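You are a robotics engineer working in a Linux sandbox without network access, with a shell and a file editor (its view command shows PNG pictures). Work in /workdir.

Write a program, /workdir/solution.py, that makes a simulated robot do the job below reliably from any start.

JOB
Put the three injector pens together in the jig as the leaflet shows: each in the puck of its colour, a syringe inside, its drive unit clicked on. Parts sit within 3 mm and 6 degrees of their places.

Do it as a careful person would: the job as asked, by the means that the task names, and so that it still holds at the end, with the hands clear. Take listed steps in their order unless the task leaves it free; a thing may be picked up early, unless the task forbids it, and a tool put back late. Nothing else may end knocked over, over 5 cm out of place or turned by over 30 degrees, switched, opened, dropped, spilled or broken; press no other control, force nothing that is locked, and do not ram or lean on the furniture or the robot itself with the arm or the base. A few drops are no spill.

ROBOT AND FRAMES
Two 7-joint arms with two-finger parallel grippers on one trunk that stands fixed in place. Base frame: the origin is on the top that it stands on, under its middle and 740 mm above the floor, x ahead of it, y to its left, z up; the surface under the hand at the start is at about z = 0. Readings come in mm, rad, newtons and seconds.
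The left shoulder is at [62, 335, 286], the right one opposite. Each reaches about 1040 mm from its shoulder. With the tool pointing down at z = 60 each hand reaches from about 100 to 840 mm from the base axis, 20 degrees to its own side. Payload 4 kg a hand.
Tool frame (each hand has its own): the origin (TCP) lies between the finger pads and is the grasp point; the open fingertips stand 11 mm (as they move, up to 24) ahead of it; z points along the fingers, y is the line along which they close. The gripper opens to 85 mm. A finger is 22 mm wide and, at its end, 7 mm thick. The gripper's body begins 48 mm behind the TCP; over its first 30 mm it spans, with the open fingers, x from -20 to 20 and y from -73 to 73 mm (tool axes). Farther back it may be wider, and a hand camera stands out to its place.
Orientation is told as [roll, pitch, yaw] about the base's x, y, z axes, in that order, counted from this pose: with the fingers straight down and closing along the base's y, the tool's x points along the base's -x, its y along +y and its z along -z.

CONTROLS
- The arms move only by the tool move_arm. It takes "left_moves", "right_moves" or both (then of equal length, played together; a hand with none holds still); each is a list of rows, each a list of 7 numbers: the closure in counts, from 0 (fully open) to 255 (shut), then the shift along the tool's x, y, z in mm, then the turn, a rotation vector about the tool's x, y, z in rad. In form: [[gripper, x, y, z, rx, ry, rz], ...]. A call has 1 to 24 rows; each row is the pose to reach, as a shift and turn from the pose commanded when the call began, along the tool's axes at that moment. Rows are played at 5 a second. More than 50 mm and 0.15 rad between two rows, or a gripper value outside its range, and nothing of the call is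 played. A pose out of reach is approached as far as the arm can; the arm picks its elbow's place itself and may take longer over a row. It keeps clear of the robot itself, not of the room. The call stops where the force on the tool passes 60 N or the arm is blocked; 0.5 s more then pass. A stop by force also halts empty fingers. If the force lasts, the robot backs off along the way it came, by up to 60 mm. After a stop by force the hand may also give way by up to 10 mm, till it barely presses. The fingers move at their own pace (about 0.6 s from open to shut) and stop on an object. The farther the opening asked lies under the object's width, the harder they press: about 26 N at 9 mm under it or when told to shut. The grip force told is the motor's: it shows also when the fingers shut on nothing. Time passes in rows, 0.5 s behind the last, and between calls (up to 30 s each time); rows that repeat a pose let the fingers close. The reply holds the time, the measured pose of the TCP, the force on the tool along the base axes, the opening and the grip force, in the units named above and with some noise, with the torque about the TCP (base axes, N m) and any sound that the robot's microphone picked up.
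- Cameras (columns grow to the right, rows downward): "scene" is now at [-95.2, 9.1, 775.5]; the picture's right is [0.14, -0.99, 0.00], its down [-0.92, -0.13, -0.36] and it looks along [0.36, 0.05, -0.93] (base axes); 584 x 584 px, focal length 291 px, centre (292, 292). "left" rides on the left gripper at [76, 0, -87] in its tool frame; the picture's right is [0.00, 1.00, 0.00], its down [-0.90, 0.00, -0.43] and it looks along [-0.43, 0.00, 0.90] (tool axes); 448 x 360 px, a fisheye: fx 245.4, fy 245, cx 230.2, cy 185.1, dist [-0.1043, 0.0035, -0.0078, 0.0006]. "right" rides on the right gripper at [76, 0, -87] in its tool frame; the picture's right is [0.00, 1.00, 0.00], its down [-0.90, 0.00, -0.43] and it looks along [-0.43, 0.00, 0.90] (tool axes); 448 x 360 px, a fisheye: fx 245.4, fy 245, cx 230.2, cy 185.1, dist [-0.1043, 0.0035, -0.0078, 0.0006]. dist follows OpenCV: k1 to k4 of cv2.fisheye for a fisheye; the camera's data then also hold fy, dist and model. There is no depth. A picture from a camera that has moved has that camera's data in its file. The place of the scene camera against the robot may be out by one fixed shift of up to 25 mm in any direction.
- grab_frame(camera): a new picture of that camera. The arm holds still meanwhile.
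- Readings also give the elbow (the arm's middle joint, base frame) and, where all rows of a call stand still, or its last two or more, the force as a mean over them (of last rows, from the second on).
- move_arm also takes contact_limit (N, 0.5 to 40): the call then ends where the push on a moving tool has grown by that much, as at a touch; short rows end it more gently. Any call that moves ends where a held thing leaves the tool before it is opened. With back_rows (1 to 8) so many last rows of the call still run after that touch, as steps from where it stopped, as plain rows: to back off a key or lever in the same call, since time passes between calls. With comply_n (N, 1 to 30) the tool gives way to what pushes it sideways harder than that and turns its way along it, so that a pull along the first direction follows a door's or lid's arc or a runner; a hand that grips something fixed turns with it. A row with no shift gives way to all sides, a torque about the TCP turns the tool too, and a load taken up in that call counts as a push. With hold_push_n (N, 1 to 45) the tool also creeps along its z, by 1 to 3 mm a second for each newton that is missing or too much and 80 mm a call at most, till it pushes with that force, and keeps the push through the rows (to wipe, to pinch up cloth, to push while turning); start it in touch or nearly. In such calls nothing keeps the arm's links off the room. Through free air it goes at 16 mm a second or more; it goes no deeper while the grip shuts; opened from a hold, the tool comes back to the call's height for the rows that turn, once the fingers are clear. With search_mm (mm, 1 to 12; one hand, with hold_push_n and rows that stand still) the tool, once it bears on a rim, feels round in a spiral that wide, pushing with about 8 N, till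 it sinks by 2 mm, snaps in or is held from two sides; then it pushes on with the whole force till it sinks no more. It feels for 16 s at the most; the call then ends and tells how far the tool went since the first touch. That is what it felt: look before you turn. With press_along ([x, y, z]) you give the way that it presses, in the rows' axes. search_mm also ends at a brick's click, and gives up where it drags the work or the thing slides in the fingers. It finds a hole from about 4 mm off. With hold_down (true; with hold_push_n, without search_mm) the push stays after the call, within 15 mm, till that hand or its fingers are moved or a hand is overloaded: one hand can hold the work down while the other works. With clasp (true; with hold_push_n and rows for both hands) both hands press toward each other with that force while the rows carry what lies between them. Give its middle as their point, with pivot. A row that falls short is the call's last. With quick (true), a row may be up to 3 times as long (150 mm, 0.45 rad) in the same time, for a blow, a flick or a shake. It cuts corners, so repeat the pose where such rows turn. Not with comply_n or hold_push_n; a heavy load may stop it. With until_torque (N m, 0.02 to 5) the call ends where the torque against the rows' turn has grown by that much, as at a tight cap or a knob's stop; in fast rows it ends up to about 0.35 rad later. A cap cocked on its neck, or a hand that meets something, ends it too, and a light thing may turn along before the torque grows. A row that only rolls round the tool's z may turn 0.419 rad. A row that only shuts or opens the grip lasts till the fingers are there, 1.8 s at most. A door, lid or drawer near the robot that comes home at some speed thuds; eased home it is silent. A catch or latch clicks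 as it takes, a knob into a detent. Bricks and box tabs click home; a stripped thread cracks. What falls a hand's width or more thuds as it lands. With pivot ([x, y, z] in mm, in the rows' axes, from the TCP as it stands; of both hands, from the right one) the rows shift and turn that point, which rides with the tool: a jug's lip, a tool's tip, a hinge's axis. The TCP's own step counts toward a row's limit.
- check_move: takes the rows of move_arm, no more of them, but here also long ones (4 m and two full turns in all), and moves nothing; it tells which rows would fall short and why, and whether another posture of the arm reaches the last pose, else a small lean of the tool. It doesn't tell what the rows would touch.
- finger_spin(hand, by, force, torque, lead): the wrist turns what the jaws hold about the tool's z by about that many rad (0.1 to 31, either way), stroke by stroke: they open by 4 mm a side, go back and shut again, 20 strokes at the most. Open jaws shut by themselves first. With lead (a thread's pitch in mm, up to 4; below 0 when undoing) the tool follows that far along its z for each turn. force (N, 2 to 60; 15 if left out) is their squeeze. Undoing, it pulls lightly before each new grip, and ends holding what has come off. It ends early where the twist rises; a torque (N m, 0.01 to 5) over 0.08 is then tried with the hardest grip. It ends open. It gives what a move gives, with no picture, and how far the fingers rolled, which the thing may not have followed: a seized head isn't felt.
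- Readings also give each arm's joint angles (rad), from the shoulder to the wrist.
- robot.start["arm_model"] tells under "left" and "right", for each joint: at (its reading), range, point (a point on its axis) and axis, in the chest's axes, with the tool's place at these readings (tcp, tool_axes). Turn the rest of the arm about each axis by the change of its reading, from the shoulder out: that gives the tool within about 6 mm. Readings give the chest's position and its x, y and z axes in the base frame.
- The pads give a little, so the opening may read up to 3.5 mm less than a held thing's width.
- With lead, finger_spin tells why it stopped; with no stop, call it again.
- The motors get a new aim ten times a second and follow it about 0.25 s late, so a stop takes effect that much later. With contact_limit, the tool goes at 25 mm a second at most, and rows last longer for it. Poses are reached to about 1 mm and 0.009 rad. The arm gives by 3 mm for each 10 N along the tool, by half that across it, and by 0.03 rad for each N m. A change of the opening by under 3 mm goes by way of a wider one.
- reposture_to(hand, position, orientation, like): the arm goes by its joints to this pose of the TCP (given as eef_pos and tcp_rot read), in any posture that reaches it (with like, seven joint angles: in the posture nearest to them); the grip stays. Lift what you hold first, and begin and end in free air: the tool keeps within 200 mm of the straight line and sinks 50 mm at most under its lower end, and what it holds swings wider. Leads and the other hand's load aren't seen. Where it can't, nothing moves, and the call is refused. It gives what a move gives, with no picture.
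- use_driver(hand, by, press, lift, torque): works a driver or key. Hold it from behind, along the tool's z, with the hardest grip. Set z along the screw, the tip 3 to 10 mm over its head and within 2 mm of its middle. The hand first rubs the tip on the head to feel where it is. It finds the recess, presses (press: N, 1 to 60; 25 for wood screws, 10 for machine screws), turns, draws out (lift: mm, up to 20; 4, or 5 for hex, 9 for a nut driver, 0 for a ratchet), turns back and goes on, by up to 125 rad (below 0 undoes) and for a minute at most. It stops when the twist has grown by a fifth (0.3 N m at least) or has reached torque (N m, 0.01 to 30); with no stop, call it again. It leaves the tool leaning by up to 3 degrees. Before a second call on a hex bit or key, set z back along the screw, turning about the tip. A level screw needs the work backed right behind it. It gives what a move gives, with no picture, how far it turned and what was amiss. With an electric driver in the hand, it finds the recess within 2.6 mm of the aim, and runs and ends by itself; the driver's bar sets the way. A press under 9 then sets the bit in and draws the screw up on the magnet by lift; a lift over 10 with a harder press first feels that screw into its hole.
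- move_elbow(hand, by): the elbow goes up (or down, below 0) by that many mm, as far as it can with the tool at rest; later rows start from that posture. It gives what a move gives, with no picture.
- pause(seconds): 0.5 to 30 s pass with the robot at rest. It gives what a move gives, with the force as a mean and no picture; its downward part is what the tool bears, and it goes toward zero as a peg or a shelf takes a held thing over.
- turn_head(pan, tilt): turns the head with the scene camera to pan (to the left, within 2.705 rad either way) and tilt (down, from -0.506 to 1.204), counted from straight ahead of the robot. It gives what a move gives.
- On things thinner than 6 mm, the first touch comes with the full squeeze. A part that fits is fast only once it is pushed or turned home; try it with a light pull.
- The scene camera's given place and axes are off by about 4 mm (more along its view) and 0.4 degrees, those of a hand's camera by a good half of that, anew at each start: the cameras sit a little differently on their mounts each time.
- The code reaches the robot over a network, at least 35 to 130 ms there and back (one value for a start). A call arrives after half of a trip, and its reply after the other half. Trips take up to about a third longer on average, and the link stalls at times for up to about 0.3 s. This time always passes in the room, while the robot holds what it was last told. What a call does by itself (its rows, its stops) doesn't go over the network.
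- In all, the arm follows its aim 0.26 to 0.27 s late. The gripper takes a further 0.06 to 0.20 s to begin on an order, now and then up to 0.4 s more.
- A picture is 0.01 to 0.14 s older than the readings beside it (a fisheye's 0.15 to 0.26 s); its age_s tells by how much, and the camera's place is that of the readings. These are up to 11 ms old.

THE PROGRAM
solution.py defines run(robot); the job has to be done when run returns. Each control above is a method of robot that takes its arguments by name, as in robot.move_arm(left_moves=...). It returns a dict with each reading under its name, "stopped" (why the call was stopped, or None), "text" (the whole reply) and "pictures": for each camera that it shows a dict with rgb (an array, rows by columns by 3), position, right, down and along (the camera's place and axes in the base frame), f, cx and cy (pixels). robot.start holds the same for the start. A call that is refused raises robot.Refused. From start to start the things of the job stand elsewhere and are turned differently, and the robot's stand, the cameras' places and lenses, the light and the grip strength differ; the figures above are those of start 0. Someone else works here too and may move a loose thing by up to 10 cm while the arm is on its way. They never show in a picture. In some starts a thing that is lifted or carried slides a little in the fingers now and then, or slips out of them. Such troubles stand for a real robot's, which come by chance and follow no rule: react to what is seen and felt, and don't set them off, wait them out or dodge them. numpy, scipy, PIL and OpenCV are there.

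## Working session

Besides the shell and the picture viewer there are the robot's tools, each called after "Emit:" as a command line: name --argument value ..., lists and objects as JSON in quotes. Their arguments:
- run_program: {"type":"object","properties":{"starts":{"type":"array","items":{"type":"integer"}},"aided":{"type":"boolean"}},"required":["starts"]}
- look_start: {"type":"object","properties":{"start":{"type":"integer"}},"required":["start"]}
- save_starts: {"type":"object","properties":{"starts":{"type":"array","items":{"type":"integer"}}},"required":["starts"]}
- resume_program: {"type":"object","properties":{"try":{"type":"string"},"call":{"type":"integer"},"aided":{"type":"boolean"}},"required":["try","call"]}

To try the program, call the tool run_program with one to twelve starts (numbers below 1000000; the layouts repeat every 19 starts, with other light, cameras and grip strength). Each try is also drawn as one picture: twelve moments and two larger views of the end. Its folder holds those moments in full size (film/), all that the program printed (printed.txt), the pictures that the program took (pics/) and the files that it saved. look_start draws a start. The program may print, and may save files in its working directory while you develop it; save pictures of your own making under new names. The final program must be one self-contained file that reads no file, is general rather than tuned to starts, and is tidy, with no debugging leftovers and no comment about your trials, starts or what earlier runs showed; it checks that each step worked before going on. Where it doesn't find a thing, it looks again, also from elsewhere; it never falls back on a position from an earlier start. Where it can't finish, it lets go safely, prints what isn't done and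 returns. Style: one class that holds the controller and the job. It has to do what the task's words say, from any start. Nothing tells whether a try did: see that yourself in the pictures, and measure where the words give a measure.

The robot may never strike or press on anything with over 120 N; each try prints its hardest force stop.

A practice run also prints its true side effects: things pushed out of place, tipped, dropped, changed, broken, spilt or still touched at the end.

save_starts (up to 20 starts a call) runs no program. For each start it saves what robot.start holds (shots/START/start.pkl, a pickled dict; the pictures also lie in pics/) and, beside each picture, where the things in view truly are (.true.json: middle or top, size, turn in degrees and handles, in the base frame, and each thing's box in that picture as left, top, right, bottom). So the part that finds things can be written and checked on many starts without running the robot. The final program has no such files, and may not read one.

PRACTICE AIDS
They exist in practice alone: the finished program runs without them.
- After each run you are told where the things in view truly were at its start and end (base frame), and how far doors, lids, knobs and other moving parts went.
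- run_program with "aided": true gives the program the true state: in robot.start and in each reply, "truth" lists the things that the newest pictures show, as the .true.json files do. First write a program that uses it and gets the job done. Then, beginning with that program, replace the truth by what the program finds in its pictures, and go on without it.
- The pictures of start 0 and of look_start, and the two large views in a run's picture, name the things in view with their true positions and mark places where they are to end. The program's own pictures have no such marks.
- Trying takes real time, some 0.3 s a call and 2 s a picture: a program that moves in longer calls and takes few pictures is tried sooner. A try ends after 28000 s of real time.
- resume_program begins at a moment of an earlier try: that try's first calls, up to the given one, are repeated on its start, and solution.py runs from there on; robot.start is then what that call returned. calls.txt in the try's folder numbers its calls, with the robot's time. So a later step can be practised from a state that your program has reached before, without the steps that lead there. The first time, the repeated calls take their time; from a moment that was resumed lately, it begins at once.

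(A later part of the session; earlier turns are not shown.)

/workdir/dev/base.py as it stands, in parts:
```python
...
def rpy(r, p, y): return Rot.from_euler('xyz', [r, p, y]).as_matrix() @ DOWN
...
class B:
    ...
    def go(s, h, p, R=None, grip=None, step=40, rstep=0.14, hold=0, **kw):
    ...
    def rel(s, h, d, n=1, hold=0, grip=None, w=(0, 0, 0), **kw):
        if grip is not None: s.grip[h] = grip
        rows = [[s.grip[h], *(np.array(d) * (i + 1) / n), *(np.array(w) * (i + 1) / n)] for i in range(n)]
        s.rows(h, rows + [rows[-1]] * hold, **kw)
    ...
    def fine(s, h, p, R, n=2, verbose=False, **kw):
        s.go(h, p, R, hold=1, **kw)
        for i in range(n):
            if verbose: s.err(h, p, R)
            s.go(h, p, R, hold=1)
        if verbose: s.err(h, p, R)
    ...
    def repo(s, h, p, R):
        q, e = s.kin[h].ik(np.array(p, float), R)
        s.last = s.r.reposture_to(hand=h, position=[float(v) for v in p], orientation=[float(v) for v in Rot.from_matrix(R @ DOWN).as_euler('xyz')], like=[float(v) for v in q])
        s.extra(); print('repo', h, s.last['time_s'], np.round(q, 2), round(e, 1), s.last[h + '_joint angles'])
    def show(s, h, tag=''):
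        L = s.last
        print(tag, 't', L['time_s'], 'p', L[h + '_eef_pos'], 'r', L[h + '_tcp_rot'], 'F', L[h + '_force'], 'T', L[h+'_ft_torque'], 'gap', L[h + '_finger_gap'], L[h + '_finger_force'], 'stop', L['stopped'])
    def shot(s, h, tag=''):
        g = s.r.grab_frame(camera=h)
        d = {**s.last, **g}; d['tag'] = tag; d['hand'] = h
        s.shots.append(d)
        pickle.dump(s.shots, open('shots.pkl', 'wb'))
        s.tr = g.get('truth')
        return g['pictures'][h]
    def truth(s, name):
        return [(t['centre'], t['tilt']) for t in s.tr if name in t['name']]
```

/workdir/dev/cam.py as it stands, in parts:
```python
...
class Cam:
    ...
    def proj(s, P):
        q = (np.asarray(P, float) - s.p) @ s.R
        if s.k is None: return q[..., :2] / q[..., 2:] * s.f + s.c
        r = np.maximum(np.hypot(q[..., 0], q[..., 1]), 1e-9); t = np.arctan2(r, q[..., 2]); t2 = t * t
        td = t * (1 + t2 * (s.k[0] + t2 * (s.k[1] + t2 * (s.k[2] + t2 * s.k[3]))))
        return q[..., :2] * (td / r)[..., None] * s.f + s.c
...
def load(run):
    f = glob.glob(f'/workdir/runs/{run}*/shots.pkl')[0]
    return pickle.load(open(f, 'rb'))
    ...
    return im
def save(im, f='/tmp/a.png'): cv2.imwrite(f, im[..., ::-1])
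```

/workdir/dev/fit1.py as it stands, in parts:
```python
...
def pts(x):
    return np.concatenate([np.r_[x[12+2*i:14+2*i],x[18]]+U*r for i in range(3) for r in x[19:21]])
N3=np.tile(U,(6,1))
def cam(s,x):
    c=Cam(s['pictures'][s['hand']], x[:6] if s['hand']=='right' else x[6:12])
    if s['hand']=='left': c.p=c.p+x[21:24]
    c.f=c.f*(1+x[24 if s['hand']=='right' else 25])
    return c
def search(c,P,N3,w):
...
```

Emit:
run_program --starts '[0]'

```text
start 0: the program ran to its end; ended at 53 s after 59 calls; force stops 0; side effects: none; picture: runs/006_start0/film.png
truly, at the start (base frame, mm): orange pen shell middle [286.0, 232.0, 57.0], turned 111.0 degrees; filled pen syringe middle [326.0, 322.0, 52.0], turned 111.0 degrees; teal pen shell middle [221.0, 206.0, 57.0], turned 111.0 degrees; filled pen syringe middle [261.0, 297.0, 52.0], turned 111.0 degrees; purple pen shell middle [352.0, 257.0, 57.0], turned 111.0 degrees; filled pen syringe middle [196.0, 271.0, 52.0], turned 111.0 degrees; orange drive unit middle [151.0, -21.0, 37.0], turned 106.0 degrees; teal drive unit middle [251.0, -147.0, 37.0], turned 139.0 degrees; purple drive unit middle [302.0, -98.0, 47.0], turned 151.0 degrees; leaflet middle [530.0, -5.0, 133.0], turned -92.0 degrees; drive unit board middle [300.0, -230.0, 12.0], turned -90.0 degrees; shell board middle [274.0, 264.0, 24.0], turned -69.0 degrees
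truly, at the end (base frame, mm): orange pen shell middle [286.0, 232.0, 57.0], turned 111.0 degrees; filled pen syringe middle [326.0, 322.0, 52.0], turned 111.0 degrees; teal pen shell middle [221.0, 206.0, 57.0], turned 111.0 degrees; filled pen syringe middle [261.0, 297.0, 52.0], turned 111.0 degrees; purple pen shell middle [352.0, 257.0, 57.0], turned 111.0 degrees; filled pen syringe middle [196.0, 271.0, 52.0], turned 111.0 degrees; orange drive unit middle [151.0, -21.0, 37.0], turned 106.0 degrees; teal drive unit middle [251.0, -147.0, 37.0], turned 139.0 degrees; purple drive unit middle [302.0, -98.0, 47.0], turned 151.0 degrees; drive unit board middle [300.0, -230.0, 12.0], turned -90.0 degrees; leaflet middle [530.0, -5.0, 133.0], turned -92.0 degrees; shell board middle [274.0, 264.0, 24.0], turned -69.0 degrees
 0.689, 1.428]
(0, 0.4, 0) 27.5 [269.5, 0.0, 109.6] [0.004, 0.002, -0.703] [0.99, 0.468, -0.016, 1.984, 0.01, 0.686, 1.428]
(0, 0.4, 0) 28.4 [269.6, 0.1, 109.8] [0.005, 0.002, -0.703] [0.99, 0.468, -0.016, 1.984, 0.01, 0.686, 1.428]
(0, 0.4, 0) 29.5 [269.6, 0.1, 109.7] [0.005, 0.002, -0.703] [0.99, 0.468, -0.016, 1.984, 0.01, 0.686, 1.428]
(0, 0.4, 0) 30.4 [270.4, 1.5, 109.9] [0.004, 0.002, -0.703] [0.99, 0.469, -0.016, 1.979, 0.01, 0.688, 1.428]
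(0, 0.4, 0) 31.4 [270.4, 1.5, 110.0] [0.005, 0.002, -0.703] [0.99, 0.469, -0.016, 1.979, 0.01, 0.688, 1.428]
(0, -0.4, 0) 32.4 [270.4, 1.5, 110.0] [0.005, 0.002, -0.703] [0.99, 0.469, -0.016, 1.979, 0.01, 0.688, 1.428]
(0, -0.4, 0) 33.4 [270.4, 1.5, 110.0] [0.005, 0.002, -0.703] [0.99, 0.469, -0.016, 1.979, 0.01, 0.688, 1.428]
(0, -0.4, 0) 34.4 [270.4, 1.5, 110.0] [0.005, 0.002, -0.703] [0.99, 0.469, -0.016, 1.979, 0.01, 0.688, 1.428]
(0, -0.4, 0) 35.4 [269.2, 1.2, 110.8] [0.005, 0.002, -0.703] [0.991, 0.466, -0.016, 1.981, 0.01, 0.689, 1.426]
(0, -0.4, 0) 36.4 [269.2, 1.2, 110.7] [0.005, 0.002, -0.703] [0.991, 0.466, -0.016, 1.981, 0.01, 0.689, 1.426]
(0, -0.4, 0) 37.3 [269.5, 0.1, 110.8] [0.005, 0.002, -0.703] [0.99, 0.464, -0.016, 1.983, 0.01, 0.689, 1.426]
(0, 0, 3) 38.4 [269.2, -1.0, 106.8] [0.004, 0.002, -0.703] [0.988, 0.471, -0.017, 1.99, 0.01, 0.675, 1.428]
(0, 0, 3) 39.3 [269.2, -1.1, 104.7] [0.004, 0.002, -0.703] [0.988, 0.476, -0.017, 1.993, 0.012, 0.668, 1.426]
(0, 0, 3) 40.3 [268.4, -0.8, 100.8] [0.005, 0.002, -0.703] [0.99, 0.483, -0.017, 1.997, 0.012, 0.658, 1.424]
(0, 0, 3) 41.3 [268.8, 0.9, 97.6] [0.004, 0.002, -0.703] [0.991, 0.492, -0.017, 1.995, 0.012, 0.649, 1.422]
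up 42.4 [269.4, -0.8, 127.6] [0.005, 0.002, -0.703] [0.981, 0.431, -0.026, 1.967, 0.016, 0.738, 1.422]
zero 43.3 [269.7, -1.0, 127.0] [0.004, 0.002, -0.703] [0.981, 0.433, -0.026, 1.967, 0.016, 0.738, 1.422]
zero 44.3 [269.7, -1.0, 127.1] [0.005, 0.002, -0.703] [0.981, 0.433, -0.026, 1.967, 0.016, 0.738, 1.422]
zero 45.3 [269.7, -1.0, 127.1] [0.005, 0.002, -0.703] [0.981, 0.433, -0.026, 1.967, 0.016, 0.738, 1.422]
zero 46.2 [269.7, -1.0, 127.1] [0.005, 0.002, -0.703] [0.981, 0.433, -0.026, 1.967, 0.016, 0.738, 1.422]
contact 48.0 [268.7, -2.1, 96.1] [0.004, 0.002, -0.703] [0.977, 0.492, -0.03, 2.004, 0.023, 0.642, 1.415]
up slow 50.6 [269.3, -0.8, 127.7] [0.005, 0.002, -0.703] [0.97, 0.431, -0.038, 1.965, 0.023, 0.74, 1.415]
down slow 53.3 [269.0, -0.6, 97.2] [0.004, 0.002, -0.703] [0.97, 0.492, -0.042, 1.998, 0.031, 0.648, 1.407]
```

```bash
cd /workdir; cat runs/006*/printed.txt | sed 's/, /,/g'
```

```text
repo right 6.4 [ 1.01  0.21  0.    1.64 -0.    1.29  1.44] 0.0 [0.951,0.216,-0.068,1.639,0.014,1.29,1.426]
go 8.0 [270.4,-1.5,113.6] [0.004,0.002,-0.703] [0.963,0.461,-0.044,1.979,0.028,0.698,1.412]
pause 9.1 [270.4,-1.5,113.9] [0.005,0.002,-0.703] [0.965,0.459,-0.044,1.981,0.03,0.696,1.414]
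pause 11.7 [270.3,-1.6,113.8] [0.005,0.002,-0.703] [0.965,0.459,-0.044,1.981,0.03,0.696,1.414]
(0.4,0,0) 12.7 [269.5,-0.7,112.5] [0.005,0.002,-0.703] [0.99,0.461,-0.014,1.983,0.009,0.693,1.429]
(0.4,0,0) 13.7 [269.3,0.2,111.3] [0.004,0.002,-0.703] [0.991,0.464,-0.014,1.983,0.009,0.691,1.428]
(0.4,0,0) 14.6 [269.4,0.2,111.4] [0.005,0.002,-0.703] [0.991,0.464,-0.014,1.983,0.009,0.691,1.428]
(0.4,0,0) 15.7 [268.3,1.2,111.1] [0.005,0.002,-0.703] [0.995,0.464,-0.014,1.983,0.009,0.691,1.424]
(0.4,0,0) 16.6 [267.2,0.9,111.2] [0.005,0.002,-0.703] [0.997,0.463,-0.014,1.984,0.009,0.689,1.422]
(0.4,0,0) 17.6 [267.3,0.9,111.1] [0.005,0.002,-0.703] [0.997,0.463,-0.014,1.984,0.009,0.689,1.422]
(0.4,0,0) 18.6 [266.0,0.6,109.8] [0.004,0.002,-0.703] [0.998,0.464,-0.014,1.988,0.009,0.684,1.421]
(-0.4,0,0) 19.6 [267.4,0.8,110.0] [0.005,0.002,-0.703] [0.997,0.466,-0.014,1.986,0.009,0.686,1.422]
(-0.4,0,0) 20.6 [267.4,-0.3,110.0] [0.005,0.002,-0.703] [0.995,0.464,-0.016,1.988,0.009,0.684,1.424]
(-0.4,0,0) 21.5 [268.5,-0.1,110.1] [0.005,0.002,-0.703] [0.991,0.466,-0.016,1.986,0.009,0.686,1.426]
(-0.4,0,0) 22.6 [268.5,-0.1,110.1] [0.005,0.002,-0.703] [0.991,0.466,-0.016,1.986,0.009,0.686,1.426]
(-0.4,0,0) 23.5 [269.5,-0.2,109.9] [0.005,0.002,-0.703] [0.99,0.466,-0.016,1.984,0.009,0.686,1.428]
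(-0.4,0,0) 24.5 [269.5,-0.2,110.0] [0.005,0.002,-0.703] [0.99,0.466,-0.016,1.984,0.009,0.686,1.428]
(-0.4,0,0) 25.5 [269.7,-1.0,111.1] [0.005,0.002,-0.703] [0.988,0.463,-0.016,1.984,0.009,0.688,1.429]
(0,0.4,0) 26.5 [269.7,0.2,110.8] [0.005,0.002,-0.703] [0.99,0.464,-0.016,1.983,0.009,0.689,1.428]
(0,0.4,0) 27.5 [269.5,0.0,109.6] [0.004,0.002,-0.703] [0.99,0.468,-0.016,1.984,0.01,0.686,1.428]
(0,0.4,0) 28.4 [269.6,0.1,109.8] [0.005,0.002,-0.703] [0.99,0.468,-0.016,1.984,0.01,0.686,1.428]
(0,0.4,0) 29.5 [269.6,0.1,109.7] [0.005,0.002,-0.703] [0.99,0.468,-0.016,1.984,0.01,0.686,1.428]
(0,0.4,0) 30.4 [270.4,1.5,109.9] [0.004,0.002,-0.703] [0.99,0.469,-0.016,1.979,0.01,0.688,1.428]
(0,0.4,0) 31.4 [270.4,1.5,110.0] [0.005,0.002,-0.703] [0.99,0.469,-0.016,1.979,0.01,0.688,1.428]
(0,-0.4,0) 32.4 [270.4,1.5,110.0] [0.005,0.002,-0.703] [0.99,0.469,-0.016,1.979,0.01,0.688,1.428]
(0,-0.4,0) 33.4 [270.4,1.5,110.0] [0.005,0.002,-0.703] [0.99,0.469,-0.016,1.979,0.01,0.688,1.428]
(0,-0.4,0) 34.4 [270.4,1.5,110.0] [0.005,0.002,-0.703] [0.99,0.469,-0.016,1.979,0.01,0.688,1.428]
(0,-0.4,0) 35.4 [269.2,1.2,110.8] [0.005,0.002,-0.703] [0.991,0.466,-0.016,1.981,0.01,0.689,1.426]
(0,-0.4,0) 36.4 [269.2,1.2,110.7] [0.005,0.002,-0.703] [0.991,0.466,-0.016,1.981,0.01,0.689,1.426]
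(0,-0.4,0) 37.3 [269.5,0.1,110.8] [0.005,0.002,-0.703] [0.99,0.464,-0.016,1.983,0.01,0.689,1.426]
(0,0,3) 38.4 [269.2,-1.0,106.8] [0.004,0.002,-0.703] [0.988,0.471,-0.017,1.99,0.01,0.675,1.428]
(0,0,3) 39.3 [269.2,-1.1,104.7] [0.004,0.002,-0.703] [0.988,0.476,-0.017,1.993,0.012,0.668,1.426]
(0,0,3) 40.3 [268.4,-0.8,100.8] [0.005,0.002,-0.703] [0.99,0.483,-0.017,1.997,0.012,0.658,1.424]
(0,0,3) 41.3 [268.8,0.9,97.6] [0.004,0.002,-0.703] [0.991,0.492,-0.017,1.995,0.012,0.649,1.422]
up 42.4 [269.4,-0.8,127.6] [0.005,0.002,-0.703] [0.981,0.431,-0.026,1.967,0.016,0.738,1.422]
zero 43.3 [269.7,-1.0,127.0] [0.004,0.002,-0.703] [0.981,0.433,-0.026,1.967,0.016,0.738,1.422]
zero 44.3 [269.7,-1.0,127.1] [0.005,0.002,-0.703] [0.981,0.433,-0.026,1.967,0.016,0.738,1.422]
zero 45.3 [269.7,-1.0,127.1] [0.005,0.002,-0.703] [0.981,0.433,-0.026,1.967,0.016,0.738,1.422]
zero 46.2 [269.7,-1.0,127.1] [0.005,0.002,-0.703] [0.981,0.433,-0.026,1.967,0.016,0.738,1.422]
contact 48.0 [268.7,-2.1,96.1] [0.004,0.002,-0.703] [0.977,0.492,-0.03,2.004,0.023,0.642,1.415]
up slow 50.6 [269.3,-0.8,127.7] [0.005,0.002,-0.703] [0.97,0.431,-0.038,1.965,0.023,0.74,1.415]
down slow 53.3 [269.0,-0.6,97.2] [0.004,0.002,-0.703] [0.97,0.492,-0.042,1.998,0.031,0.648,1.407]
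```

```bash
cd /workdir/dev; python3 - <<'EOF'
src=open('fit1.py').read().split('for extra in')[0]
exec(src)
x=np.load('cal0.npy')
for s in load('006'):
    c=cam(s,x); P=pts(x); d=np.zeros(3)
    for w in (4,2,1.5):
        m=search(c,P+d,N3,w)
        f=lambda d:(((c.proj(P+np.r_[d,0])-m[0])*m[1]).sum(1))[m[2]]
        d=np.r_[least_squares(f,d[:2],loss='cauchy',f_scale=.3).x,0]
    pc=s['pictures']['right']; Rt=np.array([pc['right'],pc['down'],pc['along']])
    print(s['time_s'],d[:2],s['right_eef_pos'],pc['position'],pc['right'],pc['age_s'])
EOF
cat > e4.py <<'EOF'
def run(robot):
    b = B(robot); D = np.radians; h = 'right'
    b.go('right', [300, -100, 340])
    R = rpy(0, 0, D(-69))
    b.repo('right', [267, 100, 300], R)
    b.go(h, [286.3, 231.6, 140], R, grip=120); b.fine(h, [286.3, 231.6, 125], R, n=1); b.shot(h, 'pre')
    b.fine(h, [286.3, 231.6, 80], R, n=1, step=15); b.show(h, 'at'); b.shot(h, 'at')
    b.rel(h, (0, 0, 0), grip=255, hold=1); b.show(h, 'shut'); b.shot(h, 'shut')
    b.rel(h, (0, 0, -30), n=4); b.show(h, 'lift'); b.rel(h, (0, 0, -100), n=4, hold=2); b.show(h, 'lift'); b.shot(h, 'held')
    b.go(h, [269.2, 85, 210], R); b.fine(h, [269.2, 85, 112], R, n=1); b.show(h, 'over'); b.shot(h, 'over')
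    b.rel(h, (0, 0, 45), n=10, contact_limit=5); b.show(h, 'down'); b.shot(h, 'down')
    b.rel(h, (0, 0, 0), hold=3, hold_push_n=10, search_mm=4); b.show(h, 'search'); b.shot(h, 'search')
    b.rel(h, (0, 0, 0), hold=1, grip=120); b.show(h, 'open'); b.shot(h, 'open'); print(b.truth('orange pen'))
    b.rel(h, (0, 0, -45), n=3, hold=1); b.shot(h, 'placed')
    b.rel(h, (0, 0, -60), n=3)
    # syringe
    b.go(h, [261, 296.7, 190], R); b.fine(h, [261, 296.7, 120], R, n=1, grip=150); b.shot(h, 'pre')
    b.fine(h, [261, 296.7, 84], R, n=1, step=15); b.show(h, 'at'); b.shot(h, 'at')
    b.rel(h, (0, 0, 0), grip=255, hold=1); b.show(h, 'shut'); b.shot(h, 'shut')
    b.rel(h, (0, 0, -45), n=6); b.show(h, 'lift'); b.rel(h, (0, 0, -80), n=4, hold=2); b.show(h, 'lift'); b.shot(h, 'held')
    b.go(h, [269.2, 85, 210], R); b.fine(h, [269.2, 85, 178], R, n=1); b.show(h, 'over'); b.shot(h, 'over')
    b.rel(h, (0, 0, 75), n=15, contact_limit=3); b.show(h, 'down'); b.shot(h, 'down'); print(b.truth('syr'))
EOF
cat base.py e4.py > ../solution.py
```

```text
8.0 [0.876 0.281] [270.4, -1.5, 113.6] [212.   47.5 201.4] [0.647 0.763 0.004] 0.174
9.1 [0.154 0.129] [270.4, -1.5, 113.9] [211.9  47.4 201.7] [0.646 0.763 0.006] 0.171
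11.7 [0.134 0.116] [270.3, -1.6, 113.8] [211.9  47.4 201.6] [0.646 0.763 0.005] 0.195
14.6 [ 0.477 -0.018] [269.4, 0.2, 111.4] [211.   49.  199.6] [0.646 0.763 0.006] 0.179
18.6 [0.572 0.093] [266.0, 0.6, 109.8] [207.9  49.6 198.1] [0.646 0.763 0.006] 0.172
21.5 [0.457 0.025] [268.5, -0.1, 110.1] [210.2  48.9 198.2] [0.646 0.763 0.006] 0.189
25.5 [0.29  0.154] [269.7, -1.0, 111.1] [211.1  48.1 199.2] [0.646 0.763 0.006] 0.193
28.4 [0.417 0.027] [269.6, 0.1, 109.8] [211.   49.1 198.2] [0.646 0.763 0.005] 0.176
31.4 [0.624 0.025] [270.4, 1.5, 110.0] [212.1  50.1 197.8] [0.646 0.763 0.006] 0.183
34.4 [0.627 0.022] [270.4, 1.5, 110.0] [212.1  50.1 197.8] [0.646 0.763 0.006] 0.166
37.3 [0.291 0.161] [269.5, 0.1, 110.8] [211.   49.2 198.8] [0.646 0.763 0.006] 0.193
40.3 [ 0.379 -0.054] [268.4, -0.8, 100.8] [210.1  48.2 189. ] [0.646 0.763 0.006] 0.187
41.3 [0.47  0.276] [268.8, 0.9, 97.6] [210.4  50.1 185.7] [0.646 0.763 0.005] 0.18
48.0 [0.357 0.236] [268.7, -2.1, 96.1] [210.2  47.1 184.3] [0.646 0.763 0.005] 0.171
50.6 [0.434 0.209] [269.3, -0.8, 127.7] [211.   48.1 215.5] [0.646 0.763 0.006] 0.169
53.3 [ 0.792 -0.015] [269.0, -0.6, 97.2] [210.6  48.1 185.5] [0.646 0.763 0.005] 0.177
```

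Emit:
run_program --starts '[0]' --aided true

```text
start 0: the program ran to its end; ended at 66 s after 45 calls; force stops 0; side effects: sp shell0 is still touched; sp syringe1 is still touched; picture: runs/007_start0/film.png
truly, at the start (base frame, mm): orange pen shell middle [286.0, 232.0, 57.0], turned 111.0 degrees; filled pen syringe middle [326.0, 322.0, 52.0], turned 111.0 degrees; teal pen shell middle [221.0, 206.0, 57.0], turned 111.0 degrees; filled pen syringe middle [261.0, 297.0, 52.0], turned 111.0 degrees; purple pen shell middle [352.0, 257.0, 57.0], turned 111.0 degrees; filled pen syringe middle [196.0, 271.0, 52.0], turned 111.0 degrees; orange drive unit middle [151.0, -21.0, 37.0], turned 106.0 degrees; teal drive unit middle [251.0, -147.0, 37.0], turned 139.0 degrees; purple drive unit middle [302.0, -98.0, 47.0], turned 151.0 degrees; leaflet middle [530.0, -5.0, 133.0], turned -92.0 degrees; drive unit board middle [300.0, -230.0, 12.0], turned -90.0 degrees; shell board middle [274.0, 264.0, 24.0], turned -69.0 degrees
truly, at the end (base frame, mm): orange pen shell middle [270.0, 85.0, 55.0], turned 121.0 degrees; filled pen syringe middle [326.0, 322.0, 52.0], turned 111.0 degrees; teal pen shell middle [221.0, 206.0, 57.0], turned 111.0 degrees; filled pen syringe middle [271.0, 84.0, 92.0], turned 112.0 degrees; purple pen shell middle [351.0, 257.0, 57.0], turned 111.0 degrees; filled pen syringe middle [196.0, 271.0, 52.0], turned 111.0 degrees; orange drive unit middle [151.0, -21.0, 37.0], turned 106.0 degrees; teal drive unit middle [251.0, -147.0, 37.0], turned 139.0 degrees; purple drive unit middle [302.0, -98.0, 47.0], turned 151.0 degrees; shell board middle [274.0, 264.0, 24.0], turned -69.0 degrees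; leaflet middle [530.0, -5.0, 133.0], turned -92.0 degrees; drive unit board middle [300.0, -230.0, 12.0], turned -90.0 degrees
-0.8] T [-0.01, 0.0, 0.01] gap 45.1 0.1 stop None
shut t 14.5 p [286.6, 231.8, 80.6] r [-0.002, 0.0, -1.206] F [0.2, 0.0, -0.2] T [-0.01, 0.0, 0.0] gap 20.8 25.9 stop None
lift t 15.9 p [285.6, 231.5, 109.4] r [-0.002, 0.0, -1.206] F [-0.6, 0.4, -0.4] T [0.0, 0.02, -0.01] gap 20.8 25.9 stop None
lift t 17.7 p [285.4, 231.4, 209.5] r [-0.003, 0.0, -1.206] F [0.1, 0.2, -0.8] T [0.01, 0.06, 0.0] gap 20.8 25.5 stop None
over t 21.4 p [269.6, 85.6, 111.9] r [0.002, -0.007, -1.206] F [-0.2, -0.7, 0.4] T [-0.01, 0.01, 0.01] gap 20.8 25.7 stop None
   >> stopped in row 10 (right hand): the force on the tool changed by as much as was asked; the commanded pose now lies on the row's line, as far along as the tool got
down t 23.9 p [269.1, 85.4, 78.4] r [0.003, -0.007, -1.206] F [0.5, 0.4, 0.6] T [0.07, -0.01, 0.03] gap 20.8 25.8 stop stopped in row 10 (right hand): the force on the tool changed by as much as was asked; the commanded pose now lies on the row's line, as far along as the tool got
   >> the right tool went since the first touch: [1.3, 1.2, -1.4]
search t 41.2 p [270.5, 86.5, 76.9] r [-0.005, 0.0, -1.225] F [-2.9, 0.8, 8.7] T [0.03, 0.15, 0.01] gap 20.5 25.6 stop None
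open t 43.1 p [270.3, 86.3, 76.9] r [-0.005, 0.0, -1.225] F [0.5, 0.0, -0.9] T [0.02, -0.03, 0.0] gap 45.6 0.1 stop None
[([270.0, 85.0, 55.0], 0)]
at t 53.8 p [261.2, 296.7, 84.0] r [-0.005, -0.004, -1.208] F [-0.4, 0.2, -0.7] T [0.0, -0.03, 0.01] gap 35.5 0.0 stop None
shut t 55.2 p [261.2, 296.8, 84.3] r [-0.005, -0.004, -1.208] F [-0.3, 0.1, 0.5] T [-0.01, -0.01, 0.0] gap 13.9 26.1 stop None
lift t 57.1 p [262.3, 296.3, 126.7] r [-0.005, -0.004, -1.208] F [0.3, -0.9, -0.2] T [0.02, -0.04, -0.01] gap 13.9 26.0 stop None
lift t 59.3 p [259.0, 294.9, 207.8] r [-0.005, -0.004, -1.208] F [-0.1, 0.0, 0.0] T [0.0, -0.01, 0.04] gap 13.9 26.2 stop None
over t 63.2 p [269.5, 84.8, 178.2] r [-0.007, 0.004, -1.197] F [-0.6, 0.4, -0.2] T [0.01, 0.0, 0.0] gap 13.9 25.4 stop None
   >> stopped in row 12 (right hand): the force on the tool changed by as much as was asked; the commanded pose now lies on the row's line, as far along as the tool got
down t 66.3 p [270.7, 84.0, 124.1] r [-0.006, 0.004, -1.198] F [-0.4, -0.5, 1.1] T [0.0, 0.0, 0.02] gap 13.9 25.5 stop stopped in row 12 (right hand): the force on the tool changed by as much as was asked; the commanded pose now lies on the row's line, as far along as the tool got
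[([326.0, 322.0, 52.0], 0), ([271.0, 84.0, 92.0], 0), ([196.0, 271.0, 52.0], 0)]
```

```bash
cd /workdir; cat runs/007*/printed.txt | sed 's/, /,/g'; cat > dev/mont.py <<'EOF'
import sys
from cam import *
def mont(run, idx, crop=(114,90,334,330), z=2, cols=4, f='/tmp/a.png'):
    S=load(run); out=[]
    for k in idx:
        s=S[k]; im=s['pictures'][s['hand']]['rgb'][crop[1]:crop[3],crop[0]:crop[2]][::-1,::-1]
        im=cv2.resize(im,None,fx=z,fy=z,interpolation=cv2.INTER_CUBIC); cv2.putText(im,f"{k} {s['tag']}",(4,14),0,.5,(255,255,0)); out.append(im)
    while len(out)%cols: out.append(out[0]*0)
    save(np.vstack([np.hstack(out[i:i+cols]) for i in range(0,len(out),cols)]),f)
if __name__=='__main__': mont(sys.argv[1],eval(sys.argv[2]),*[eval(a) for a in sys.argv[3:]])
EOF
cd dev; python3 mont.py 007 "[1,2,3,4,6,7,8,9,10,11,12,13,14]" "(160,110,300,320)" 2.5 5
```

```text
repo right 6.8 [ 1.12  0.41  0.    1.36 -0.    1.37  0.82] 0.1 [1.127,0.415,0.009,1.353,0.0,1.377,0.817]
at t 13.1 p [286.6,231.9,80.6] r [-0.002,0.0,-1.206] F [-0.4,-0.9,-0.8] T [-0.01,0.0,0.01] gap 45.1 0.1 stop None
shut t 14.5 p [286.6,231.8,80.6] r [-0.002,0.0,-1.206] F [0.2,0.0,-0.2] T [-0.01,0.0,0.0] gap 20.8 25.9 stop None
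lift t 15.9 p [285.6,231.5,109.4] r [-0.002,0.0,-1.206] F [-0.6,0.4,-0.4] T [0.0,0.02,-0.01] gap 20.8 25.9 stop None
lift t 17.7 p [285.4,231.4,209.5] r [-0.003,0.0,-1.206] F [0.1,0.2,-0.8] T [0.01,0.06,0.0] gap 20.8 25.5 stop None
over t 21.4 p [269.6,85.6,111.9] r [0.002,-0.007,-1.206] F [-0.2,-0.7,0.4] T [-0.01,0.01,0.01] gap 20.8 25.7 stop None
   >> stopped in row 10 (right hand): the force on the tool changed by as much as was asked; the commanded pose now lies on the row's line,as far along as the tool got
down t 23.9 p [269.1,85.4,78.4] r [0.003,-0.007,-1.206] F [0.5,0.4,0.6] T [0.07,-0.01,0.03] gap 20.8 25.8 stop stopped in row 10 (right hand): the force on the tool changed by as much as was asked; the commanded pose now lies on the row's line,as far along as the tool got
   >> the right tool went since the first touch: [1.3,1.2,-1.4]
search t 41.2 p [270.5,86.5,76.9] r [-0.005,0.0,-1.225] F [-2.9,0.8,8.7] T [0.03,0.15,0.01] gap 20.5 25.6 stop None
open t 43.1 p [270.3,86.3,76.9] r [-0.005,0.0,-1.225] F [0.5,0.0,-0.9] T [0.02,-0.03,0.0] gap 45.6 0.1 stop None
[([270.0,85.0,55.0],0)]
at t 53.8 p [261.2,296.7,84.0] r [-0.005,-0.004,-1.208] F [-0.4,0.2,-0.7] T [0.0,-0.03,0.01] gap 35.5 0.0 stop None
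shut t 55.2 p [261.2,296.8,84.3] r [-0.005,-0.004,-1.208] F [-0.3,0.1,0.5] T [-0.01,-0.01,0.0] gap 13.9 26.1 stop None
lift t 57.1 p [262.3,296.3,126.7] r [-0.005,-0.004,-1.208] F [0.3,-0.9,-0.2] T [0.02,-0.04,-0.01] gap 13.9 26.0 stop None
lift t 59.3 p [259.0,294.9,207.8] r [-0.005,-0.004,-1.208] F [-0.1,0.0,0.0] T [0.0,-0.01,0.04] gap 13.9 26.2 stop None
over t 63.2 p [269.5,84.8,178.2] r [-0.007,0.004,-1.197] F [-0.6,0.4,-0.2] T [0.01,0.0,0.0] gap 13.9 25.4 stop None
   >> stopped in row 12 (right hand): the force on the tool changed by as much as was asked; the commanded pose now lies on the row's line,as far along as the tool got
down t 66.3 p [270.7,84.0,124.1] r [-0.006,0.004,-1.198] F [-0.4,-0.5,1.1] T [0.0,0.0,0.02] gap 13.9 25.5 stop stopped in row 12 (right hand): the force on the tool changed by as much as was asked; the commanded pose now lies on the row's line,as far along as the tool got
[([326.0,322.0,52.0],0),([271.0,84.0,92.0],0),([196.0,271.0,52.0],0)]
```

View /tmp/a.png

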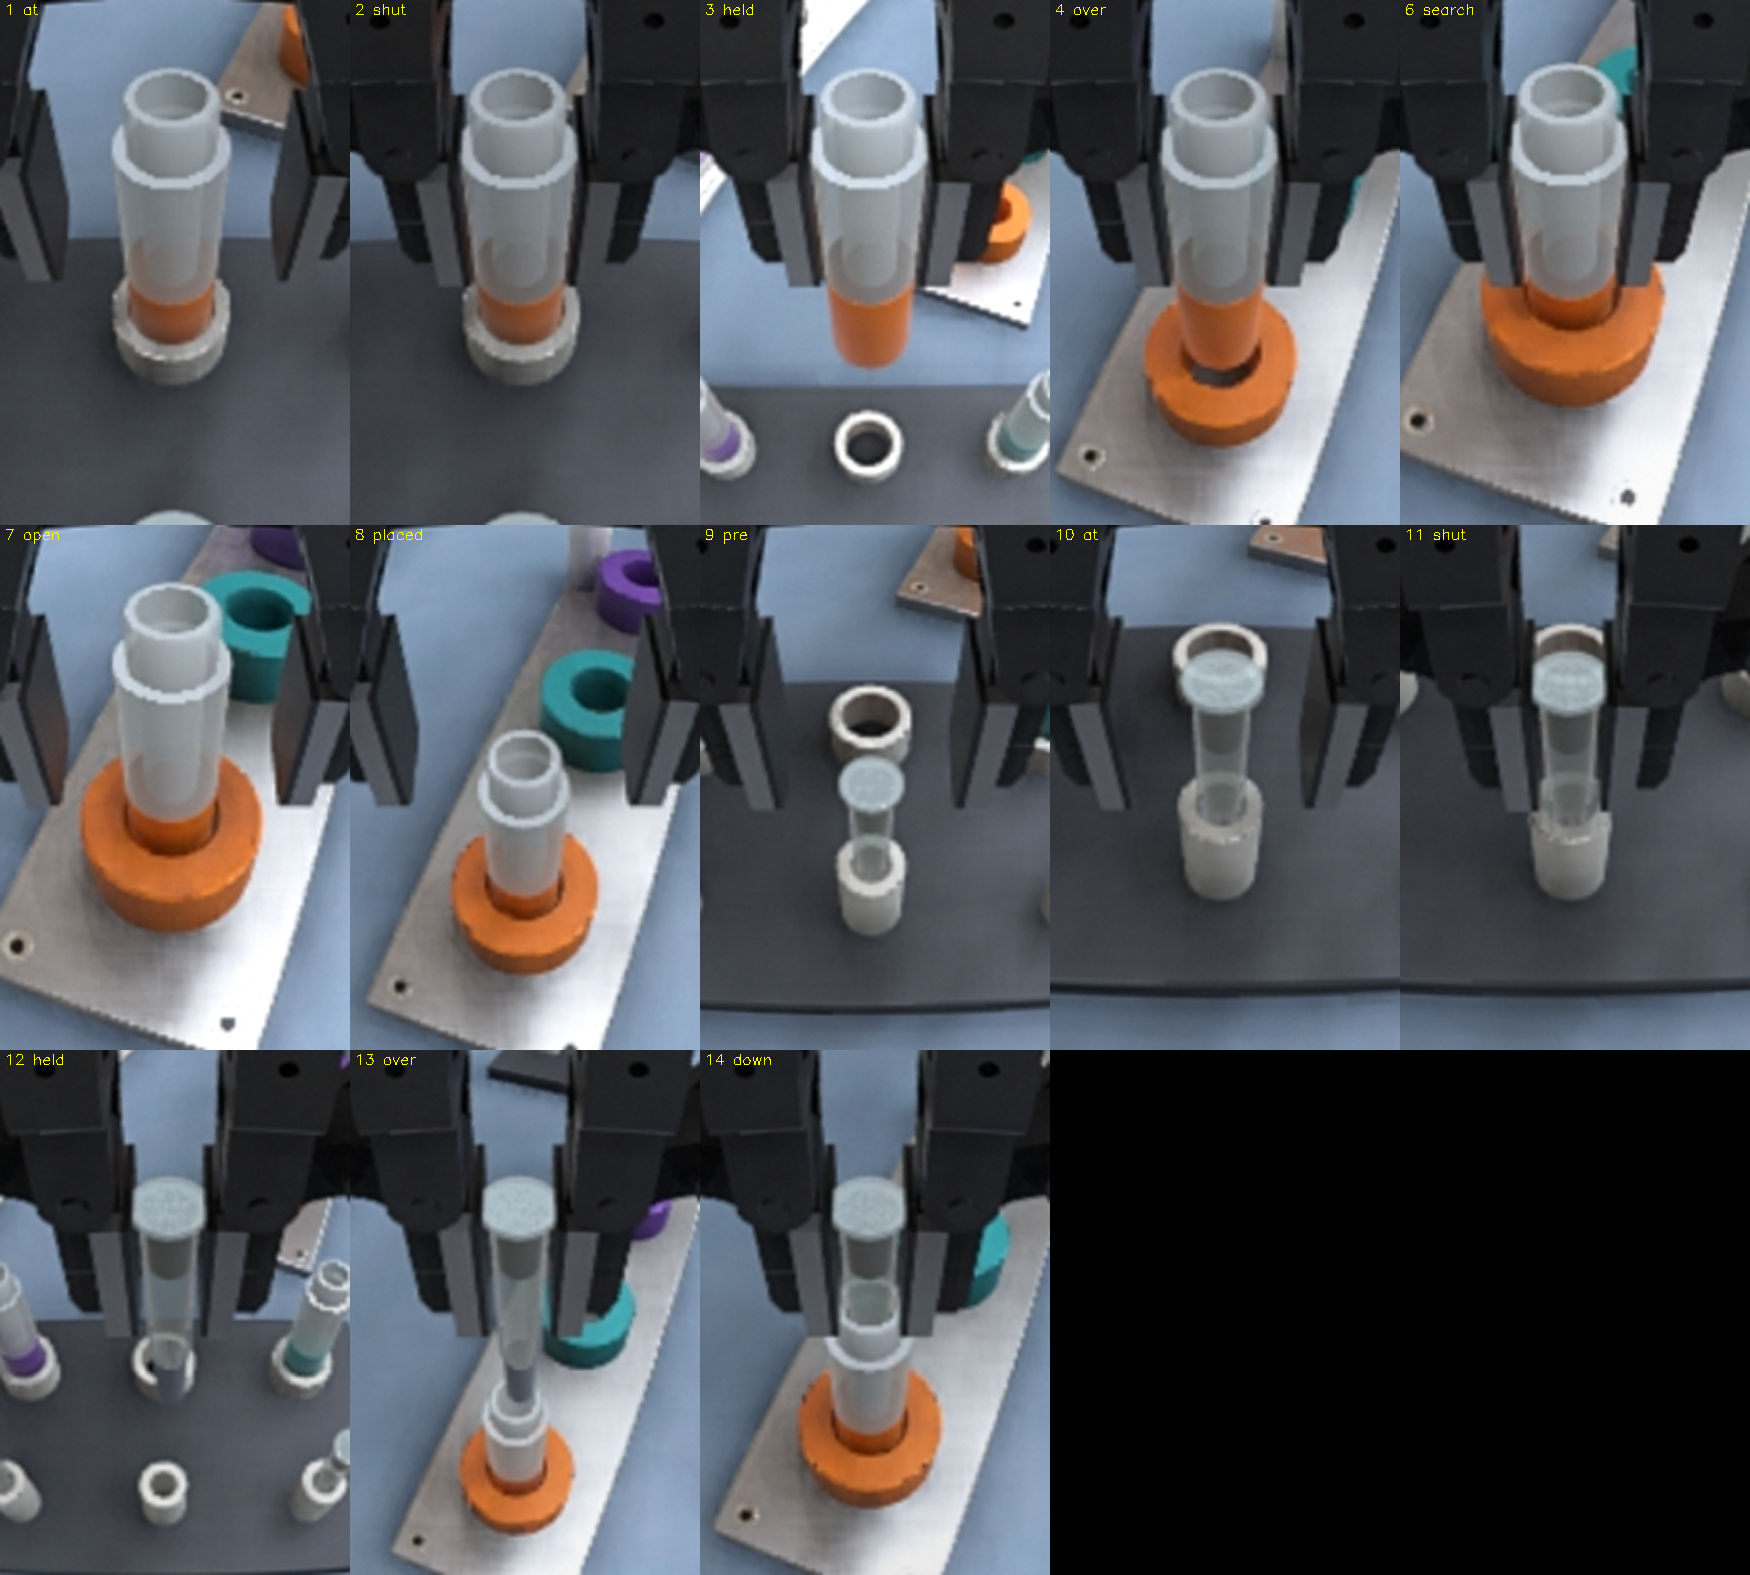

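```bash
cd /workdir/dev; cat > e5.py <<'EOF'
def run(robot):
    b = B(robot); D = np.radians; h = 'right'; print(list(robot.start.keys())[-6:])
    b.grip[h] = 255
    R = rpy(0, 0, D(-69))
    b.rel(h, (0, 0, -1), hold=1)
    b.rel(h, (0, 0, 0), hold=2, grip=150); b.show(h, 'open'); b.shot(h, 'open'); print(b.truth('syr'))
    b.rel(h, (0, 0, -80), n=3, hold=1)
    b.go(h, [151, -21, 200], R); b.fine(h, [151, -21, 110], R, n=1, grip=120); b.shot(h, 'pre')
    b.fine(h, [151, -21, 66], R, n=1, step=15); b.show(h, 'at'); b.shot(h, 'at')
    b.rel(h, (0, 0, 0), grip=255, hold=1); b.show(h, 'shut'); b.shot(h, 'shut')
    b.rel(h, (0, 0, -150), n=6, hold=2); b.show(h, 'lift'); b.shot(h, 'held')
    b.go(h, [269.6, 85, 210], R); b.fine(h, [269.6, 85, 174], R, n=1); b.show(h, 'over'); b.shot(h, 'over')
    b.rel(h, (0, 0, 30), n=10, contact_limit=3); b.show(h, 'down'); b.shot(h, 'down'); print(b.truth('orange'))
    for i in range(10):
        b.rel(h, (0, 0, 1.5), n=1, hold=2); b.show(h, 'push')
        if b.last['right_force'][2] > 40: break
    b.shot(h, 'pushed'); print(b.truth('orange'), b.truth('syr'))
    b.rel(h, (0, 0, -16), n=4, hold=2); b.show(h, 'pull'); b.shot(h, 'pull'); print(b.truth('orange'), b.truth('syr'))
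    b.rel(h, (0, 0, 20), n=5, contact_limit=3); b.show(h, 'down')
    b.rel(h, (0, 0, 0), hold=2, grip=120); b.show(h, 'open')
    b.rel(h, (0, 0, -60), n=3, hold=1); b.shot(h, 'end'); print(b.truth('orange'), b.truth('syr'))
EOF
cat base.py e5.py > ../solution.py; tail -3 ../runs/007*/calls.txt
```

```text
43 63.2 s grab_frame
44 66.3 s move_arm
45 66.3 s grab_frame
```

Emit:
resume_program --try "007_start0" --call 44 --aided true

```text
start 0: the program ran to its end; ended at 101 s after 38 calls; force stops 0; side effects: none; picture: runs/008_start0/film.png
truly, at the start (base frame, mm): orange pen shell middle [286.0, 232.0, 57.0], turned 111.0 degrees; filled pen syringe middle [326.0, 322.0, 52.0], turned 111.0 degrees; teal pen shell middle [221.0, 206.0, 57.0], turned 111.0 degrees; filled pen syringe middle [261.0, 297.0, 52.0], turned 111.0 degrees; purple pen shell middle [352.0, 257.0, 57.0], turned 111.0 degrees; filled pen syringe middle [196.0, 271.0, 52.0], turned 111.0 degrees; orange drive unit middle [151.0, -21.0, 37.0], turned 106.0 degrees; teal drive unit middle [251.0, -147.0, 37.0], turned 139.0 degrees; purple drive unit middle [302.0, -98.0, 47.0], turned 151.0 degrees; leaflet middle [530.0, -5.0, 133.0], turned -92.0 degrees; drive unit board middle [300.0, -230.0, 12.0], turned -90.0 degrees; shell board middle [274.0, 264.0, 24.0], turned -69.0 degrees
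truly, at the end (base frame, mm): orange pen shell middle [270.0, 84.0, 55.0], turned 121.0 degrees; filled pen syringe middle [322.0, 321.0, 52.0], turned 112.0 degrees; teal pen shell middle [219.0, 204.0, 57.0], turned 112.0 degrees; filled pen syringe middle [270.0, 85.0, 62.0], turned 120.0 degrees; purple pen shell middle [349.0, 256.0, 57.0], turned 112.0 degrees; filled pen syringe middle [192.0, 269.0, 52.0], turned 113.0 degrees; orange drive unit middle [270.0, 84.0, 125.0], turned 104.0 degrees; teal drive unit middle [251.0, -147.0, 37.0], turned 139.0 degrees; purple drive unit middle [302.0, -98.0, 47.0], turned 151.0 degrees; shell board middle [271.0, 263.0, 24.0], turned -68.0 degrees; leaflet middle [530.0, -5.0, 133.0], turned -92.0 degrees; drive unit board middle [300.0, -230.0, 12.0], turned -90.0 degrees
ded pose now lies on the row's line, as far along as the tool got
[([270.0, 85.0, 55.0], 0), ([271.0, 85.0, 126.0], 0)]
push t 85.0 p [270.4, 85.4, 156.5] r [0.002, 0.002, -1.206] F [0.2, -0.7, 3.0] T [-0.04, 0.05, 0.02] gap 20.6 25.3 stop None
push t 86.2 p [270.5, 85.6, 156.4] r [0.0, -0.003, -1.204] F [0.5, 0.2, 3.8] T [-0.02, 0.05, -0.01] gap 20.6 25.6 stop None
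push t 87.3 p [270.7, 85.4, 156.3] r [0.002, -0.002, -1.204] F [0.4, 0.1, 7.1] T [0.01, 0.09, -0.02] gap 20.6 26.3 stop None
push t 88.5 p [270.5, 85.9, 156.2] r [0.003, -0.001, -1.206] F [-0.6, 0.0, 8.2] T [-0.05, 0.0, 0.0] gap 20.6 26.0 stop None
   >> heard: snap
push t 89.7 p [270.4, 86.2, 155.0] r [0.0, -0.002, -1.204] F [-0.9, -1.3, 10.1] T [-0.09, 0.1, -0.02] gap 20.6 25.7 stop None
push t 90.8 p [270.8, 86.4, 154.9] r [0.002, -0.004, -1.204] F [-0.8, -1.2, 13.6] T [-0.09, 0.1, -0.03] gap 20.6 26.1 stop None
push t 92.0 p [270.8, 86.5, 154.9] r [0.002, -0.004, -1.204] F [-1.5, -0.6, 12.3] T [-0.09, 0.1, 0.0] gap 20.6 25.9 stop None
push t 93.2 p [270.8, 87.0, 154.8] r [0.003, -0.002, -1.206] F [-1.4, -1.5, 16.9] T [-0.17, 0.07, 0.01] gap 20.6 25.3 stop None
push t 94.3 p [270.5, 88.0, 154.6] r [0.005, 0.0, -1.204] F [-0.8, -1.6, 18.9] T [-0.14, 0.12, 0.02] gap 20.6 25.2 stop None
push t 95.5 p [271.6, 88.0, 154.3] r [0.003, 0.004, -1.204] F [-2.0, -1.2, 21.4] T [-0.11, 0.2, 0.01] gap 20.6 25.7 stop None
[([271.0, 86.0, 55.0], 1), ([271.0, 88.0, 125.0], 1)] [([322.0, 321.0, 52.0], 0), ([271.0, 87.0, 62.0], 1), ([192.0, 269.0, 52.0], 0)]
pull t 97.3 p [270.8, 84.0, 158.1] r [0.0, -0.005, -1.204] F [-0.3, 1.1, 0.3] T [0.01, -0.01, -0.05] gap 20.6 26.1 stop None
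[([270.0, 84.0, 59.0], 0), ([271.0, 84.0, 129.0], 0)] [([322.0, 321.0, 52.0], 0), ([271.0, 85.0, 66.0], 0), ([192.0, 269.0, 52.0], 0)]
   >> stopped in row 3 (right hand): the force on the tool changed by as much as was asked; the commanded pose now lies on the row's line, as far along as the tool got
down t 98.5 p [270.7, 84.5, 154.3] r [0.002, -0.005, -1.204] F [0.0, -0.6, 0.6] T [0.01, 0.01, -0.01] gap 20.6 25.8 stop stopped in row 3 (right hand): the force on the tool changed by as much as was asked; the commanded pose now lies on the row's line, as far along as the tool got
open t 99.9 p [270.7, 84.5, 154.2] r [0.002, -0.005, -1.204] F [0.5, 0.0, -0.4] T [0.01, 0.01, 0.01] gap 45.0 0.0 stop None
[([270.0, 84.0, 55.0], 0), ([270.0, 84.0, 125.0], 0)] [([322.0, 321.0, 52.0], 0), ([270.0, 85.0, 62.0], 0), ([192.0, 269.0, 52.0], 0)]
```

```bash
cd /workdir; cat runs/008*/printed.txt | sed 's/, /,/g' | cut -c1-200;  cd dev; python3 mont.py 008 "[0,1,2,4,5,6,7,8,9]" "(160,110,300,320)" 2.5 5
```

```text
['chest axes','head pan,tilt','stopped in row 12 (right hand)','truth','pictures','arm_model']
open t 66.5 p [274.0,72.5,125.1] r [-0.003,-0.003,-1.177] F [-0.6,-0.2,-0.5] T [0.0,0.0,-0.01] gap 35.8 0.0 stop None
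[([322.0,321.0,52.0],0),([270.0,86.0,62.0],0),([192.0,269.0,52.0],0)]
at t 74.2 p [150.9,-20.7,67.0] r [0.004,-0.001,-1.205] F [0.2,-0.8,-0.6] T [0.02,-0.01,0.01] gap 45.4 0.1 stop None
shut t 75.6 p [150.5,-20.9,66.9] r [-0.005,-0.002,-1.206] F [-0.2,1.2,0.4] T [-0.03,-0.02,-0.01] gap 20.6 26.1 stop None
lift t 77.8 p [146.9,-20.1,218.1] r [-0.002,0.002,-1.206] F [-0.6,0.1,0.3] T [0.01,0.03,0.01] gap 20.6 25.5 stop None
over t 81.6 p [270.6,84.7,173.6] r [0.002,0.002,-1.206] F [-0.4,0.3,-0.1] T [-0.05,0.0,0.0] gap 20.6 25.8 stop None
   >> stopped in row 8 (right hand): the force on the tool changed by as much as was asked; the commanded pose now lies on the row's line,as far along as the tool got
down t 83.8 p [270.5,85.4,156.6] r [0.002,0.002,-1.206] F [0.3,0.4,0.9] T [-0.02,0.01,-0.02] gap 20.6 26.2 stop stopped in row 8 (right hand): the force on the tool changed by as much as was asked; th
[([270.0,85.0,55.0],0),([271.0,85.0,126.0],0)]
push t 85.0 p [270.4,85.4,156.5] r [0.002,0.002,-1.206] F [0.2,-0.7,3.0] T [-0.04,0.05,0.02] gap 20.6 25.3 stop None
push t 86.2 p [270.5,85.6,156.4] r [0.0,-0.003,-1.204] F [0.5,0.2,3.8] T [-0.02,0.05,-0.01] gap 20.6 25.6 stop None
push t 87.3 p [270.7,85.4,156.3] r [0.002,-0.002,-1.204] F [0.4,0.1,7.1] T [0.01,0.09,-0.02] gap 20.6 26.3 stop None
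push t 88.5 p [270.5,85.9,156.2] r [0.003,-0.001,-1.206] F [-0.6,0.0,8.2] T [-0.05,0.0,0.0] gap 20.6 26.0 stop None
   >> heard: snap
push t 89.7 p [270.4,86.2,155.0] r [0.0,-0.002,-1.204] F [-0.9,-1.3,10.1] T [-0.09,0.1,-0.02] gap 20.6 25.7 stop None
push t 90.8 p [270.8,86.4,154.9] r [0.002,-0.004,-1.204] F [-0.8,-1.2,13.6] T [-0.09,0.1,-0.03] gap 20.6 26.1 stop None
push t 92.0 p [270.8,86.5,154.9] r [0.002,-0.004,-1.204] F [-1.5,-0.6,12.3] T [-0.09,0.1,0.0] gap 20.6 25.9 stop None
push t 93.2 p [270.8,87.0,154.8] r [0.003,-0.002,-1.206] F [-1.4,-1.5,16.9] T [-0.17,0.07,0.01] gap 20.6 25.3 stop None
push t 94.3 p [270.5,88.0,154.6] r [0.005,0.0,-1.204] F [-0.8,-1.6,18.9] T [-0.14,0.12,0.02] gap 20.6 25.2 stop None
push t 95.5 p [271.6,88.0,154.3] r [0.003,0.004,-1.204] F [-2.0,-1.2,21.4] T [-0.11,0.2,0.01] gap 20.6 25.7 stop None
[([271.0,86.0,55.0],1),([271.0,88.0,125.0],1)] [([322.0,321.0,52.0],0),([271.0,87.0,62.0],1),([192.0,269.0,52.0],0)]
pull t 97.3 p [270.8,84.0,158.1] r [0.0,-0.005,-1.204] F [-0.3,1.1,0.3] T [0.01,-0.01,-0.05] gap 20.6 26.1 stop None
[([270.0,84.0,59.0],0),([271.0,84.0,129.0],0)] [([322.0,321.0,52.0],0),([271.0,85.0,66.0],0),([192.0,269.0,52.0],0)]
   >> stopped in row 3 (right hand): the force on the tool changed by as much as was asked; the commanded pose now lies on the row's line,as far along as the tool got
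down t 98.5 p [270.7,84.5,154.3] r [0.002,-0.005,-1.204] F [0.0,-0.6,0.6] T [0.01,0.01,-0.01] gap 20.6 25.8 stop stopped in row 3 (right hand): the force on the tool changed by as much as was asked; t
open t 99.9 p [270.7,84.5,154.2] r [0.002,-0.005,-1.204] F [0.5,0.0,-0.4] T [0.01,0.01,0.01] gap 45.0 0.0 stop None
[([270.0,84.0,55.0],0),([270.0,84.0,125.0],0)] [([322.0,321.0,52.0],0),([270.0,85.0,62.0],0),([192.0,269.0,52.0],0)]
```

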